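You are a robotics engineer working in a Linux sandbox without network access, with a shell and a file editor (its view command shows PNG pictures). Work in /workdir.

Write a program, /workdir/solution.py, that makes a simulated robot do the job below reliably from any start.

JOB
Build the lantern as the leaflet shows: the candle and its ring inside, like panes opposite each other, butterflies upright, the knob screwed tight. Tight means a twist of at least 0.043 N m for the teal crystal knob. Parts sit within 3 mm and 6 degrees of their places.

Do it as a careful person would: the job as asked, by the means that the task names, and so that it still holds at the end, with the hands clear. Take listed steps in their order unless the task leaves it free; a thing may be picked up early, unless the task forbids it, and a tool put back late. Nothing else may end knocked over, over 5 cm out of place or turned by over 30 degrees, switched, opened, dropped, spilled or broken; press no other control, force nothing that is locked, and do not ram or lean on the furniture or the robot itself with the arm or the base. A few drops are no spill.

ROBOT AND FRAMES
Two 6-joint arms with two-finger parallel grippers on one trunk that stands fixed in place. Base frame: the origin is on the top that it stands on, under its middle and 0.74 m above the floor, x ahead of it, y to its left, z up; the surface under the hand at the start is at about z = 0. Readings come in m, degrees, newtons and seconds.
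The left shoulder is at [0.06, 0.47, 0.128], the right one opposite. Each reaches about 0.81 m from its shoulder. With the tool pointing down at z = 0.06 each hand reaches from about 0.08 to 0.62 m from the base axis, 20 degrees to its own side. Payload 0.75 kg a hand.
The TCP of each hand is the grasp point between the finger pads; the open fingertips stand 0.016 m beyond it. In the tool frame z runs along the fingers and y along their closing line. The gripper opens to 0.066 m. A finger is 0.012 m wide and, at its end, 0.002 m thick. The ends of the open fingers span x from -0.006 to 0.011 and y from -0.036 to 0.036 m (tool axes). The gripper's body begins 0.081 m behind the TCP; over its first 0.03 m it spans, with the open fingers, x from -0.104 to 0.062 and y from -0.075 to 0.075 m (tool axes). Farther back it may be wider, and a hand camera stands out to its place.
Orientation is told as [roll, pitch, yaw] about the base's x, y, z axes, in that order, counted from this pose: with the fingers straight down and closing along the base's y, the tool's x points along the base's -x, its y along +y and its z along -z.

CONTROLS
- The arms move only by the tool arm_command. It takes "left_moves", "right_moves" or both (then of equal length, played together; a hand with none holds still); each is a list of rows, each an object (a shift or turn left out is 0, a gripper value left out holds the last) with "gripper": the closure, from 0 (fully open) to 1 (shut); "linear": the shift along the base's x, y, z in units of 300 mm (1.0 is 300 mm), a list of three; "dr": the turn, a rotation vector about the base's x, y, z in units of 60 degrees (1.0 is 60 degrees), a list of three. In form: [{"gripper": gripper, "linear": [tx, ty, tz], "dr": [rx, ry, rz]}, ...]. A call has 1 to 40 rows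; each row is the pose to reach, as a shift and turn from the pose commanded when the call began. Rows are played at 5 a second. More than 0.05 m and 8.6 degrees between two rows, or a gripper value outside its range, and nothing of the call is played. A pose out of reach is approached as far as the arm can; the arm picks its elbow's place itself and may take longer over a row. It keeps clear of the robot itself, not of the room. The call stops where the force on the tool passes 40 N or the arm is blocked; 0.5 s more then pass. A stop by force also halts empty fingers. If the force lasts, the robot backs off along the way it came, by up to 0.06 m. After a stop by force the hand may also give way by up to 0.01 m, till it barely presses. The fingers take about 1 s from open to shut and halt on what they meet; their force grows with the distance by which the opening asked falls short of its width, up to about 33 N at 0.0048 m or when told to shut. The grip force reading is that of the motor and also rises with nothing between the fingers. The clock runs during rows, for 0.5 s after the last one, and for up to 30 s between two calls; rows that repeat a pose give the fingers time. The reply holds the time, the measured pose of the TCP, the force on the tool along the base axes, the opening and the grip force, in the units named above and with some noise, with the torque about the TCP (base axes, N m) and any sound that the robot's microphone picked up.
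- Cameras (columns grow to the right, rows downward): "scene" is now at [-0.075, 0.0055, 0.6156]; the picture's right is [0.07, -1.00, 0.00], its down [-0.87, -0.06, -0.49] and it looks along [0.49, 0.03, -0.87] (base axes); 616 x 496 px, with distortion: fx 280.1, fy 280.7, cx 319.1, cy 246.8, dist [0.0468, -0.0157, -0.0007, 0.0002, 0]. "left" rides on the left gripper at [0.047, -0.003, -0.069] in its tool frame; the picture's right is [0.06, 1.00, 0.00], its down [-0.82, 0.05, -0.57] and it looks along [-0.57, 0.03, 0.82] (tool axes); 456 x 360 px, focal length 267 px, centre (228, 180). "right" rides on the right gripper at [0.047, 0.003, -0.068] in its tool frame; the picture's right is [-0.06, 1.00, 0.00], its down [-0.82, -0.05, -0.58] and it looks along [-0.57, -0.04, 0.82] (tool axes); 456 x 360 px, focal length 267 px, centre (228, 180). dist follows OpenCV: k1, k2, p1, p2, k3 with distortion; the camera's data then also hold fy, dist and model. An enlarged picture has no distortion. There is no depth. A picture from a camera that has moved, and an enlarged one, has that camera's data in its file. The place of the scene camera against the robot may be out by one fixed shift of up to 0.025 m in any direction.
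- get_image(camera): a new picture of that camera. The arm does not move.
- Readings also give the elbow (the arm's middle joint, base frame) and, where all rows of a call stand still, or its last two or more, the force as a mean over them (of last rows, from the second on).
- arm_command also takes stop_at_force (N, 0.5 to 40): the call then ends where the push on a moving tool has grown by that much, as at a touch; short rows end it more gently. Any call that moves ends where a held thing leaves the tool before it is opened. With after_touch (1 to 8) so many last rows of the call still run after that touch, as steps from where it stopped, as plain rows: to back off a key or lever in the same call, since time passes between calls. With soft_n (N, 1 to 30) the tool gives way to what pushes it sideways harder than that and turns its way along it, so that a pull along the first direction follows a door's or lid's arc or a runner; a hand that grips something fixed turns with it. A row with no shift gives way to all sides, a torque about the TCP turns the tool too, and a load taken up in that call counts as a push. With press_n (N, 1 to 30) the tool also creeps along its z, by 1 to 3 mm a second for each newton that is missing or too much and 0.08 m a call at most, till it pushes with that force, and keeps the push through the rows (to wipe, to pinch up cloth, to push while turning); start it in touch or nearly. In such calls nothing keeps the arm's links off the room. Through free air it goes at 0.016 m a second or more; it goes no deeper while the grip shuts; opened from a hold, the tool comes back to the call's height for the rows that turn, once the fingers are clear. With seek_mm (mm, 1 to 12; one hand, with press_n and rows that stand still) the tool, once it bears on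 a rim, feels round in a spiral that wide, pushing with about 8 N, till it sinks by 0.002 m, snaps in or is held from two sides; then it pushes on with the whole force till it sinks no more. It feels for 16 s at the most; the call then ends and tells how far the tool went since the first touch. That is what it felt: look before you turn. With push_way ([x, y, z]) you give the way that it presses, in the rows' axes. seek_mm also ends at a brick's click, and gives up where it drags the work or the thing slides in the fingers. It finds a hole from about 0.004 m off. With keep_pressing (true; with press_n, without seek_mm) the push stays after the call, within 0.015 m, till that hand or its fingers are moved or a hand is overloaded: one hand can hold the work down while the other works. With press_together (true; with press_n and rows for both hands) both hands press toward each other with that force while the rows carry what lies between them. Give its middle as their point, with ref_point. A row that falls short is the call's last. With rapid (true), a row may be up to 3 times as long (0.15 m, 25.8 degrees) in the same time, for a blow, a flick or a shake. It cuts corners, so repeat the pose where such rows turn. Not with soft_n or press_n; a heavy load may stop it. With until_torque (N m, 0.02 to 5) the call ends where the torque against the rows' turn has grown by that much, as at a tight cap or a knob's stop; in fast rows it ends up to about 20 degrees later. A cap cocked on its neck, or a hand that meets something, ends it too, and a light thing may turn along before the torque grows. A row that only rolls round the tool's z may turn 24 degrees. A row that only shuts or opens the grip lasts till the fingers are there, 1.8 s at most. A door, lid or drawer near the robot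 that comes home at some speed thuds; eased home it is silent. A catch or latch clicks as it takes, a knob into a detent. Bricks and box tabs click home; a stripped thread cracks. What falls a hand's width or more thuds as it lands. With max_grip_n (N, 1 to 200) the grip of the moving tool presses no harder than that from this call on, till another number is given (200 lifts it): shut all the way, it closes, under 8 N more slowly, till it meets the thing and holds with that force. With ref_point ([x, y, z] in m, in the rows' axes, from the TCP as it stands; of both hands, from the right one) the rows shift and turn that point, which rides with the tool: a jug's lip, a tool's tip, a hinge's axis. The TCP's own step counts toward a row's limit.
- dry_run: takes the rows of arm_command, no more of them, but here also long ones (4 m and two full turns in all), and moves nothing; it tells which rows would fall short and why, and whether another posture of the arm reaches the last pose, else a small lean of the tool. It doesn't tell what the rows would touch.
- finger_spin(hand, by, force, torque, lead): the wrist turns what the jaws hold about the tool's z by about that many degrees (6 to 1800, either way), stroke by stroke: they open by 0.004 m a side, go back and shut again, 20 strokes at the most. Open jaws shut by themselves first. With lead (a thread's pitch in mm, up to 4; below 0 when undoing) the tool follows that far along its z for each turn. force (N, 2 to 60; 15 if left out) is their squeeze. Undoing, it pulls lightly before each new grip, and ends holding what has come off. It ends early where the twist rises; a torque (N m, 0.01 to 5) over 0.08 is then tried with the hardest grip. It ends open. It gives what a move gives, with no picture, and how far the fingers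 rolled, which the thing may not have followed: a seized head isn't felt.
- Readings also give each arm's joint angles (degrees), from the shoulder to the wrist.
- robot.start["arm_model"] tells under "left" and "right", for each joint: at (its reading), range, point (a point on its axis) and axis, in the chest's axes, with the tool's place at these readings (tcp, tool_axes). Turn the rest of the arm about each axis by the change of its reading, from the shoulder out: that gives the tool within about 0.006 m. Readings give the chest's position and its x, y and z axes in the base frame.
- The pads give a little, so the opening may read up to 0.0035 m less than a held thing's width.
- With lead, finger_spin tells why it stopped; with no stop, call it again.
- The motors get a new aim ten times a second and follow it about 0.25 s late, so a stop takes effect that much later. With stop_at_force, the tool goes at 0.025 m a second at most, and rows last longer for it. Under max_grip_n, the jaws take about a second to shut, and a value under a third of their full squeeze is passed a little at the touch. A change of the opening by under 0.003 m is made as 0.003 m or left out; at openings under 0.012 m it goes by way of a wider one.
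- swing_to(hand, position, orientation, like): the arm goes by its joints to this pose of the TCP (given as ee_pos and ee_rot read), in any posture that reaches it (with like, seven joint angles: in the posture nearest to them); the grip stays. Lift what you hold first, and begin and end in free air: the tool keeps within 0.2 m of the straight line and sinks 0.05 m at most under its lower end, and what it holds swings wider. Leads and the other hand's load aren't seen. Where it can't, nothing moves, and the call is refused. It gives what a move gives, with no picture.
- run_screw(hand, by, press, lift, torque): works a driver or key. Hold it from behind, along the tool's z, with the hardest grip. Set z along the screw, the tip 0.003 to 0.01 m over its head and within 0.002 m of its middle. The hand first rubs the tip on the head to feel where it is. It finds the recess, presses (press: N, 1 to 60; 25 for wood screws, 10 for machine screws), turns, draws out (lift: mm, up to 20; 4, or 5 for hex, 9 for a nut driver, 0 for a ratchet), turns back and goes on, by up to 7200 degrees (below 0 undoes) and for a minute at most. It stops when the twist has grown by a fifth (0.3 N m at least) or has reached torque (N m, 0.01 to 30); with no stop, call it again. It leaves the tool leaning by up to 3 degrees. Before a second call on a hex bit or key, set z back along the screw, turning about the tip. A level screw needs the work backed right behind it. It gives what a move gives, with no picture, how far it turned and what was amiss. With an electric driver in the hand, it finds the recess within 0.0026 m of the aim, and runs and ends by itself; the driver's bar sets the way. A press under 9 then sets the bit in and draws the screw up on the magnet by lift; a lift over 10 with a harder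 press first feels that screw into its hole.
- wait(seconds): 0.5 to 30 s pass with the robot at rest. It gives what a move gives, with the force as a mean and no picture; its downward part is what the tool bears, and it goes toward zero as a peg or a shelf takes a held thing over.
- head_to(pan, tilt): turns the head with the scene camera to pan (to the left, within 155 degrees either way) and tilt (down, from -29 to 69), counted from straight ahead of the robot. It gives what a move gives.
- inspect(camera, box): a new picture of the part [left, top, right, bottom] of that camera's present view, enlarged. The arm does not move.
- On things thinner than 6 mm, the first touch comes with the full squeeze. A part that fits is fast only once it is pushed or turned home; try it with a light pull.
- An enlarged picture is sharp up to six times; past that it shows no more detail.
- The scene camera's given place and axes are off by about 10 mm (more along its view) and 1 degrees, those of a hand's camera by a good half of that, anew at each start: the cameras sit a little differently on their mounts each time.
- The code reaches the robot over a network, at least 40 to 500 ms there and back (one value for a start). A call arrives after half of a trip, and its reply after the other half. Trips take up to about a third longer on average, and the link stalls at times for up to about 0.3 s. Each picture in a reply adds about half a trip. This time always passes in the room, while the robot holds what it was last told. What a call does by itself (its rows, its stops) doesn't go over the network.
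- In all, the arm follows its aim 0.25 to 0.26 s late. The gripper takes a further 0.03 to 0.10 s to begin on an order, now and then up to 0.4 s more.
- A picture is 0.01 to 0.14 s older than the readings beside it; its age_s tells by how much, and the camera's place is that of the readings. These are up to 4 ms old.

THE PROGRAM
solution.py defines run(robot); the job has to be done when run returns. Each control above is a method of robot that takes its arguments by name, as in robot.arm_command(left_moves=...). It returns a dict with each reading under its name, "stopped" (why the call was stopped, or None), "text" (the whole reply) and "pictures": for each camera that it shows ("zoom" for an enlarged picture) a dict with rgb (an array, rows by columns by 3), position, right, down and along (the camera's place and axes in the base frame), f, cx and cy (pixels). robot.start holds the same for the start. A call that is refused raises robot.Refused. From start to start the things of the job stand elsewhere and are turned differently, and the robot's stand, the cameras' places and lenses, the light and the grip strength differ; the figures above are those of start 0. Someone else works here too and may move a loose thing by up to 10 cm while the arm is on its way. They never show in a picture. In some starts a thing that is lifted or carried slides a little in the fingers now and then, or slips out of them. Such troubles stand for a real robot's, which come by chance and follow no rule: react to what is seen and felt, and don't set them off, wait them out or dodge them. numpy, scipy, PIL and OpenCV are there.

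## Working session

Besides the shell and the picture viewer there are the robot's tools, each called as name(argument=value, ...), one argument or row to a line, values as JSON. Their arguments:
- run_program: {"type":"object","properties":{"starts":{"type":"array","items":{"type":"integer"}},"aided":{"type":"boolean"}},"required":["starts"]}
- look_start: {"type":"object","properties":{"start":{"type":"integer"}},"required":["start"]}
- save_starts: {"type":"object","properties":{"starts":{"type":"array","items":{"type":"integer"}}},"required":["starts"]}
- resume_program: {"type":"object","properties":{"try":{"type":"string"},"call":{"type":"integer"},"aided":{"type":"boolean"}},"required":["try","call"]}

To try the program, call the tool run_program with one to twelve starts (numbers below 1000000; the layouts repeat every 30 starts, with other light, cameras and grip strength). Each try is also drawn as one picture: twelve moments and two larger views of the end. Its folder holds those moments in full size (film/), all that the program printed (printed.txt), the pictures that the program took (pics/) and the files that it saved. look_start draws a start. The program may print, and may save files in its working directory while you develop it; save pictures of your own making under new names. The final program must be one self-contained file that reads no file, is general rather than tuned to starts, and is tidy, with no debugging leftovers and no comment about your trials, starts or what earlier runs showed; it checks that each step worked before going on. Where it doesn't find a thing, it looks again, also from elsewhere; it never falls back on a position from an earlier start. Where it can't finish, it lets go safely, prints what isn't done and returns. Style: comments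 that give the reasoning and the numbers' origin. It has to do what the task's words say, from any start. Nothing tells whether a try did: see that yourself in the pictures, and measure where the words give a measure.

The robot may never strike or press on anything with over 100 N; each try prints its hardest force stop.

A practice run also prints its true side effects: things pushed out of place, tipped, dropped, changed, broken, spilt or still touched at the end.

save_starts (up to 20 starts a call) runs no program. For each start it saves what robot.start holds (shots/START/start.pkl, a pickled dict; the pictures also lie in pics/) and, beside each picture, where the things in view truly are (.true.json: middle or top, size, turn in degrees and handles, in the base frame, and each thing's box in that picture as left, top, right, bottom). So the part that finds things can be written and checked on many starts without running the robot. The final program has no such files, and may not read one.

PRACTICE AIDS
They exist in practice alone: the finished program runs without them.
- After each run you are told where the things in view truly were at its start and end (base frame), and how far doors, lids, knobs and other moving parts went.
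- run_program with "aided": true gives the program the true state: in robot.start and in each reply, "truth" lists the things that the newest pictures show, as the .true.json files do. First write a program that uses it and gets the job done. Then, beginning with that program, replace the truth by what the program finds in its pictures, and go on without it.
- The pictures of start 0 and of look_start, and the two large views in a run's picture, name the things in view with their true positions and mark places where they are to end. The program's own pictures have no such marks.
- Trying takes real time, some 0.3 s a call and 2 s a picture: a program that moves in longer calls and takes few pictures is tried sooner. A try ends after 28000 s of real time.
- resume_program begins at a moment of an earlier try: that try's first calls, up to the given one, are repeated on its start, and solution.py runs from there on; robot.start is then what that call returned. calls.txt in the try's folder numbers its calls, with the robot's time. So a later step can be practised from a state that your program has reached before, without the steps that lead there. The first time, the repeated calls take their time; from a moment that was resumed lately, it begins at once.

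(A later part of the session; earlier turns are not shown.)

```bash
cd /workdir && cat src/h_hands.py src/i_job.py
```

```text
# ------------------------------------------------------------------------------------- handling

# Spreads for fit(), in tool axes: between the pads a part can slide and pivot, but do little else.
IN_FINGERS = np.r_[3 * MM, 1.5 * MM, 3 * MM, 1 * DEG, 5 * DEG, 1.5 * DEG]
# What is left of a camera's error after the calibration.
CAMERA_DOUBT = np.r_[[1.5 * MM] * 3, [0.25 * DEG] * 3]
FINE = 4 * MM  # the step with which an arm strays least, by a third of a millimetre


class Handler(Planner):
    """Picks parts up and puts them in."""

    @staticmethod
    def holds(arm):
        """Shut on nothing, the fingers read under half a millimetre; on a pane, nearly two."""
        return arm.reading('opening') > 0.8 * MM

    # ---- picking up

    def eye_up(self, arm, thing):
        """Brings the pose of a thing just ahead of the hand up to date, by the hand's own camera."""
        shape, middle = self.look_of(thing), shift(*thing.middle)
        view = self.view(arm, around(shape, thing.pose, 15 * MM))
        self.screen(thing, view)
        poses = [middle @ turn(Z, yaw * DEG) @ inverse(middle) @ thing.pose for yaw in range(-20, 21, 2)]
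        shifts = grid(12 * MM, 1.5 * MM)
        moved = best_of(self.refine(shape, guess, view)
                        for guess in peaks(scan(shape, poses, shifts, view, 1 * MM), poses, shifts, 2))
        unmoved = self.refine(shape, thing.pose, view)
        pose, share = moved if moved[1] > unmoved[1] + CLEARLY else unmoved
        if share < 0.8 * SEEN:
            thing.lost, thing.on = True, None
            raise Trouble(f'the {thing.name} is not where it should be')
        self.place(thing, pose)

    def reach_for(self, arm, thing, grasp):
        """Brings the open fingers round a thing, after a last look from the stand-off."""
        def stand_off():
            return arm.eased(thing.pose @ grasp @ shift(z=-STAND_OFF))

        self.make_room(arm, arm.solids(arm.joints_for(thing.pose @ grasp)))
        self.travel(arm, stand_off(), opening_for(thing.shape, 11 * MM))
        for _ in range(3):
            # Posts hide each other and a pane shows only its edge, so their whole rack is gone by.
            self.eye_up(arm, thing.on if thing.on in self.racks else thing)
            if apart(arm.tool, stand_off())[0] < 5 * MM:
                break
            arm.line(stand_off(), 10 * MM)
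        goal = thing.pose @ grasp
        if not arm.line_up(goal, -goal[:3, Z], 1 * MM):
            self.let_go(arm, thing.shape)
            raise Trouble(f'the fingers did not get round the {thing.name}')
        arm.nudge(-goal[:3, Z] * (inverse(goal) @ arm.tool)[Z, 3])

    def close_on(self, arm, shape, force=200):
        """The pads give by up to 3.5 mm, so the opening may read that much less than the width."""
        if not (-5 * MM < arm.grip(0, force) - HANDLING[shape].width < 4 * MM and self.holds(arm)):
            self.let_go(arm, shape)
            raise Trouble(f'the fingers missed the {shape.name}')

    @staticmethod
    def let_go(arm, shape):
        tool, arm.load = arm.tool, None
        arm.grip(max(opening_for(shape, 7 * MM), arm.reading('opening')))
        arm.line(arm.eased(tool @ shift(z=-STAND_OFF)), 10 * MM)

    def pick(self, plan, lift=LIFT):
        arm, thing = plan.arm, plan.thing
        self.tried[arm, thing, plan.tilt] += 1
        thing.pose = plan.source
        self.reach_for(arm, thing, plan.grasp)
        self.close_on(arm, thing.shape)
        arm.load, arm.in_hand, thing.on = thing, inverse(arm.tool) @ thing.pose, None
        arm.line(raised(arm.tool, lift), 8 * MM)

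    # ---- watching

    def register(self, view):
        """Corrects a view's camera so that the lantern is where it is noted; only their relation matters."""
        loads = [solid for arm in self.arms if arm.load for solid in arm.load.shape.at(arm.held)]
        view.hide(self.solids(but=[self.base, *self.riders(self.base)]) + loads)
        seen, share = fit(self.look_of(self.base), self.base.pose, [view], shift(*self.base.middle),
                          CAMERA_DOUBT, 2.5 * MM)
        if share < 0.7 * SEEN or apart(seen, self.base.pose)[0] > 5 * MM:
            self.base.lost = True
            raise Trouble('the lantern is not where it was')
        view.camera = self.base.pose @ inverse(seen) @ view.camera
        view.hide(self.solids())
        return view

    def watch(self, arm, seat, unlike=None):
        """The other hand's view of the load and its seat; from a new side if views are given to differ from."""
        shape, watcher = arm.load.shape, arm.other
        mouth = raised(seat, HANDLING[shape].entry)
        points = np.vstack([around(shape, arm.held, 10 * MM), *(apply(mouth, square(70, z)) for z in (0, -25))])
        if unlike is None:
            return self.register(self.view(watcher, points))
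        foot = shape.solids[0].points
        foot = foot[foot[:, Z] < 1 * MM][::3]
        key_points = np.vstack([apply(raised(mouth, height), foot) for height in (2 * MM, HOVER, HOVER + 20 * MM)])
        way_down = [solid for height in np.arange(0, HANDLING[shape].entry + HOVER, 50 * MM)
                    for solid in arm.solids(arm.joints_for(raised(seat, height) @ inverse(arm.in_hand)))]
        return self.register(self.look_across(watcher, key_points, points, way_down + arm.solids(loaded=True), unlike))

    @staticmethod
    def gauge(arm, views, slide):
        """Measures the load's pose; it may have pivoted between the pads, or slid that far."""
        shape, tool = arm.load.shape, arm.tool
        pads = tool @ shift(z=HANDLING[shape].depth)
        poses = [pads @ turn(Y, pivot * DEG) @ inverse(pads) @ arm.held for pivot in np.arange(-30, 31, 1.5)]
        shifts = grid(slide, 1.5 * MM, tool[:3, X], tool[:3, Z])
        scores = sum(scan(shape, poses, shifts, view, 1 * MM) for view in views)
        moved = best_of(fit(shape, pose, views, pads, IN_FINGERS) for pose in peaks(scores, poses, shifts, 4))
        unmoved = fit(shape, arm.held, views, pads, IN_FINGERS)
        pose, share = moved if moved[1] > unmoved[1] + CLEARLY else unmoved
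        if share < 0.6 * SEEN:
            raise Trouble(f'the {shape.name} cannot be made out in the hand')
        return pose

    def seen_off(self, arm, seat):
        """How far the other hand's camera sees the load over its seat, beside it, and leaning."""
        offset = difference(seat, self.gauge(arm, [self.watch(arm, seat)], 3 * MM))
        return np.array([offset[Z], np.linalg.norm(offset[:2]), np.linalg.norm(offset[3:5])])

    def stands_at(self, part, seat, watcher):
        """Whether a view from the side shows a part at that place in the lantern; up to three are tried."""
        shape, views, carrier = part.shape, [], part.on
        key_points = apply(seat, shape.points[::len(shape.points) // 40])
        # The posts alone meet half of a pane's outline, so more is asked of a part not felt going in.
        needed = SEEN * (0.8 if carrier else 1.2)
        part.pose, part.on, part.lost = seat, self.base, False
        try:
            for arm in (watcher, watcher.other, watcher):
                view = self.register(self.look_across(arm, key_points, around(shape, seat, 35 * MM), (), views))
                self.screen(part, view)
                pose, share = fit(shape, seat, [view], shift(*part.middle), ANYHOW * (0.3, 0.3, 1, 0.3, 0.3, 2))
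                # Sideways the fit is loose, since 3 mm of each end of a pane are hidden in a groove.
                if share > needed and (abs(shape.middle(pose) - part.middle) < (4.5 * MM, 4.5 * MM, 2.5 * MM)).all():
                    carrier = self.base
                    return True
                views.append(view)
                self.send_to_rest(arm)
            carrier = None
            return False
        finally:
            part.on, part.lost = carrier, carrier is None

    # ---- putting in

    @staticmethod
    def height_over(arm, seat):
        return arm.held[Z, 3] - seat[Z, 3]

    def lower(self, arm, seat, height, step=FINE):
        """Lowers the load in steps to a height over its seat, or until it stays behind; returns how high it is.

        The arm is a spring of about 0.6 N a millimetre, so a few millimetres of lag are a light push.
        """
        aim = self.height_over(arm, seat)
        while aim > height and self.height_over(arm, seat) < aim + 3 * MM + step / 3:
            drop, aim = min(step, aim - height), max(aim - step, height)
            if step > FINE:
                arm.line(raised(seat, aim) @ inverse(arm.in_hand), 5 * MM, free=False)
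            else:
                arm.nudge(-drop * UP)
        return self.height_over(arm, seat)

    def enter(self, arm, seat, attempt):
        """Lowers the hovering load into its seat, and tells whether it is home."""
        entry = HANDLING[arm.load.shape].entry
        deep, inside = entry > 20 * MM, max(entry - 14 * MM, -1 * MM)
        # Should the same aim fail twice, the fault is in the aim; so then it is varied.
        aim = shift(*self.chance.normal(0, 0.8 * MM * (attempt > 1), 2)) @ seat
        arm.line(raised(aim, entry + 20 * MM) @ inverse(arm.in_hand), 10 * MM)
        if (not arm.line_up(raised(aim, entry) @ inverse(arm.in_hand), UP, 0.5 * MM, arm.in_hand)
                or self.lower(arm, aim, inside) > inside + 6 * MM):
            return False
        if deep:
            # A pane that catches on a post does not hold the hand back, but pivots by 20 degrees.
            if (self.seen_off(arm, seat) > (entry - 5 * MM, 12 * MM, 8 * DEG)).any():
                return False
            if self.lower(arm, aim, 5 * MM, 15 * MM) < 10 * MM:
                self.lower(arm, aim, -1 * MM)
        if 1.5 * MM < self.height_over(arm, seat) < 10 * MM:
            arm.press(4)
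        if deep:
            # So far down it can only be in place. If it always stops as high, the height was gauged wrongly.
            return self.height_over(arm, seat) < (3 + 1.5 * attempt) * MM
        return (self.height_over(arm, seat) < (3 + 0.5 * attempt) * MM
                and (self.seen_off(arm, seat) < (min(entry / 2, 3 * MM), 4 * MM, 6 * DEG)).all())

    def insert(self, arm, seat):
        """Fits the load to the lantern. Whatever else happens, it is not left half in."""
        part, hover = arm.load, HANDLING[arm.load.shape].entry + HOVER
        # It comes in higher than need be, since it may have slid down on the way.
        self.travel(arm, arm.eased(raised(seat, hover + 15 * MM) @ inverse(arm.in_hand)))
        for attempt in range(6):
            views, home = [], False
            for _ in range(2):
                views.append(self.watch(arm, seat, views))
            arm.in_hand = inverse(arm.tool) @ self.gauge(arm, views, 33 * MM)
            self.travel(arm.other, arm.other.tool_at(views[0].joints))  # back to the better of the two views
            try:
                home = self.enter(arm, seat, attempt)
            finally:
                if not home:
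                    arm.line(raised(arm.tool, hover - self.height_over(arm, seat)), 8 * MM)
            if home:
                part.pose, part.on = seat, self.base
                self.let_go(arm, part.shape)
                if not self.stands_at(part, seat, arm.other):
                    raise Trouble(f'the {part.name} has not stayed in its seat')
                return
        raise Trouble(f'the {part.name} does not go in')

    def set_down(self, arm, pose):
        """Lowers the load, which is over that pose, until it rests."""
        thing = arm.load
        self.lower(arm, pose, -3 * MM, 6 * MM)
        self.place(thing, pose)
        self.let_go(arm, thing.shape)
        self.eye_up(arm, thing)

    def carry_to(self, arm, pose):
        self.travel(arm, raised(pose, LIFT) @ inverse(arm.in_hand))
        arm.line_up(raised(pose, HOVER) @ inverse(arm.in_hand), UP, 1 * MM, arm.in_hand)
        self.set_down(arm, pose)


# -------------------------------------------------------------------------------------- the job

# Where the parts go, in the base's axes and the leaflet's order. The knob first rests on its thread.
SEATS = [(CANDLE, shift(z=20 * MM)), (RING, shift(z=26 * MM)),
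         *((POST, shift(x * MM, y * MM, 7 * MM)) for y in (-44, 44) for x in (44, -44)),
         *((shape, turn(Z, side * DEG) @ shift(0, 44 * MM, 20 * MM))
           for shape, side in ((BUTTERFLY, 0), (BUTTERFLY, 180), (PANE, 270), (PANE, 90))),
         (ROOF, shift(z=126.5 * MM)), (KNOB, shift(z=172.5 * MM))]
THREAD = 6 * MM  # six turns of 1 mm


class Builder(Handler):
    """Puts the lantern together."""

    def __init__(self, robot):
        super().__init__(robot)
        self.goal = None  # the seat of the part in hand, turned to suit the hand, in the base's axes
        self.base_moves = 4  # how often moving the base may still be tried
        self.tight = False

    def open_seats(self):
        fitted = self.riders(self.base)
        return [(shape, seat) for shape, seat in SEATS
                if not any(part.shape is shape and apart(self.base.pose @ seat, part.pose)[0] < 20 * MM
                           for part in fitted)]

    def lay_anew(self, part, target):
        """Lays a part down elsewhere, from where it can be brought to the target."""
        plan, self.goal = self.relay(part, target), None
        if plan is None:
            raise Trouble(f'no arm can bring the {part.name} to its place')
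        self.pick(plan)
        self.carry_to(plan.arm, plan.target)

    def move_base(self):
        """Brings the base to the workplace. Its cup gives the fingers only 5 mm, so it skims over the board."""
        base, self.goal = self.base, None
        self.base_moves -= 1
        for part in (self.candle, self.ring, self.roof, self.knob):
            if not part.lost and gap(BASE.at(WORKPLACE), part.shape.at(part.pose)) < 0:
                self.lay_anew(part, WORKPLACE @ dict(SEATS)[part.shape])
        others = self.solids(but=[self.board, base])
        places = self.free_places(base, WORKPLACE[:3, 3], turn(Z, heading(WORKPLACE)), 22 * MM)
        plans = (plan for place in itertools.islice(places, 0, 60, 6) for plan in self.plans(base, base.pose, place))
        if plan := next(plans, None):
            clear = all(gap(BASE.at(pose), others) > 3 * MM for pose in straight(plan.source, plan.target, 10 * MM))
            self.pick(plan, 6 * MM if clear else LIFT)
            plan.arm.line(raised(plan.target, 6 * MM if clear else LIFT) @ inverse(plan.arm.in_hand), 8 * MM)
            self.set_down(plan.arm, plan.target)
            if apart(base.pose, plan.target)[0] > 15 * MM:
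                raise Trouble('the base has stayed behind')
        self.base_moves = 0

    def fetch(self, shape, seat):
        """Takes up a part for a seat. Where it first has to be laid another way round, only that is done."""
        target = self.base.pose @ seat
        parts = [part for part in self.things if part.shape is shape and part.on is not self.base]
        for part in parts:
            if part.lost:
                # What slips from the fingers over its seat may well drop into it.
                was_near = part.pose is not None and apart(part.pose, target)[0] < 0.16
                if was_near and self.stands_at(part, target, self.arms[1]):
                    return
                self.search(part)
        plans = [plan for part in parts for plan in self.plans(part, part.pose, target)]
        if plans:
            plan = min(plans, key=lambda plan: plan.cost)
            self.goal = inverse(self.base.pose) @ plan.target
            self.pick(plan)
        else:
            self.lay_anew(parts[0], target)

    def screw(self):
        """Turns the knob down in strokes of three quarters of a turn, each with a new grip on its flats."""
        knob, grasp = self.knob, grasp_on(KNOB, 0)
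        arm = min(self.arms, key=lambda arm: apart(arm.shoulder, knob.pose)[0])
        self.send_to_rest(arm.other)
        knob.pose = min(KNOB.twins(knob.pose), key=lambda twin: abs(arm.joints_for(twin @ grasp)[5] + 135 * DEG))
        self.reach_for(arm, knob, grasp)
        stops = 0
        for _ in range(13):
            # Under a grip of 10 N the pads ride over the crystal's corners before the thread could strip.
            self.close_on(arm, KNOB, 10)
            turned = arm.twist(270 * DEG)
            # The stop is the thread's end only if a new grip meets it again at once.
            stops = 0 if turned is None else stops + 1 if turned < 60 * DEG else 1
            if stops == 2:
                break
            arm.grip(opening_for(KNOB, 9 * MM))
            arm.roll(-270 * DEG if turned is None else -45 * DEG * round(turned / (45 * DEG)))
        self.let_go(arm, KNOB)
        on_thread = self.base.pose @ SEATS[-1][1]
        if self.stands_at(knob, raised(on_thread, -THREAD), arm):
            self.tight = stops == 2
        if not self.tight:
            raise Trouble('the knob is not tight yet')

    def advance(self):
        """Takes the next step towards the finished lantern."""
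        for carrier in (self.base, *self.racks):
            if carrier.lost:
                self.search(carrier)
        seats = self.open_seats()
        arm = next((arm for arm in self.arms if arm.load), None)
        if arm and self.goal is None:
            self.carry_to(arm, arm.load.pose)
        elif arm:
            try:
                self.insert(arm, self.base.pose @ self.goal)
            finally:
                # A part that has not gone in is put back and taken anew, unless a rack makes that harder still.
                self.goal = self.goal if self.base.lost or arm.load in self.posts + self.panes else None
        elif self.base_moves:
            self.move_base()
        elif seats:
            self.fetch(*seats[0])
        else:
            self.screw()

    def feel_loads(self):
        """Notes what has slipped from the fingers as lost, somewhere below the hand."""
        for arm in self.arms:
            if arm.load:
                with contextlib.suppress(Trouble):
                    arm.grip(0)
                if not self.holds(arm):
                    arm.load.pose, arm.load.lost, arm.load = arm.held, True, None

    def persist(self, step, done=lambda: True):
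        """Repeats a step until it is done; gives up after eight mishaps with no part gained in between."""
        mishaps = collections.Counter()
        while True:
            try:
                step()
                if done():
                    return
            except Trouble as trouble:
                print(f'Trying again, as {trouble}.')
                self.feel_loads()
                mishaps[len(self.riders(self.base))] += 1
                if max(mishaps.values()) >= 8:
                    raise

    def build(self):
        for arm in self.arms:
            arm.start()
        for step in (self.calibrate, self.survey):
            self.persist(step)
        self.persist(self.advance, lambda: self.tight)

    def clear_off(self):
        """Puts back what is still in hand and takes both hands away."""
        for arm in sorted(self.arms, key=lambda arm: not arm.load) * 2:
            with contextlib.suppress(Trouble):
                if arm.load:
                    self.carry_to(arm, arm.load.pose)
                self.send_to_rest(arm)


def run(robot):
    builder = Builder(robot)
    try:
        builder.build()
        print('The lantern is built and its knob is tight.')
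    except (Trouble, robot.Refused) as trouble:
        missing = [shape.name for shape, _ in builder.open_seats()]
        print(f'Giving up, as {trouble}. Not fitted: {", ".join(missing) or "nothing"}. The knob is not tight.')
    builder.clear_off()
```

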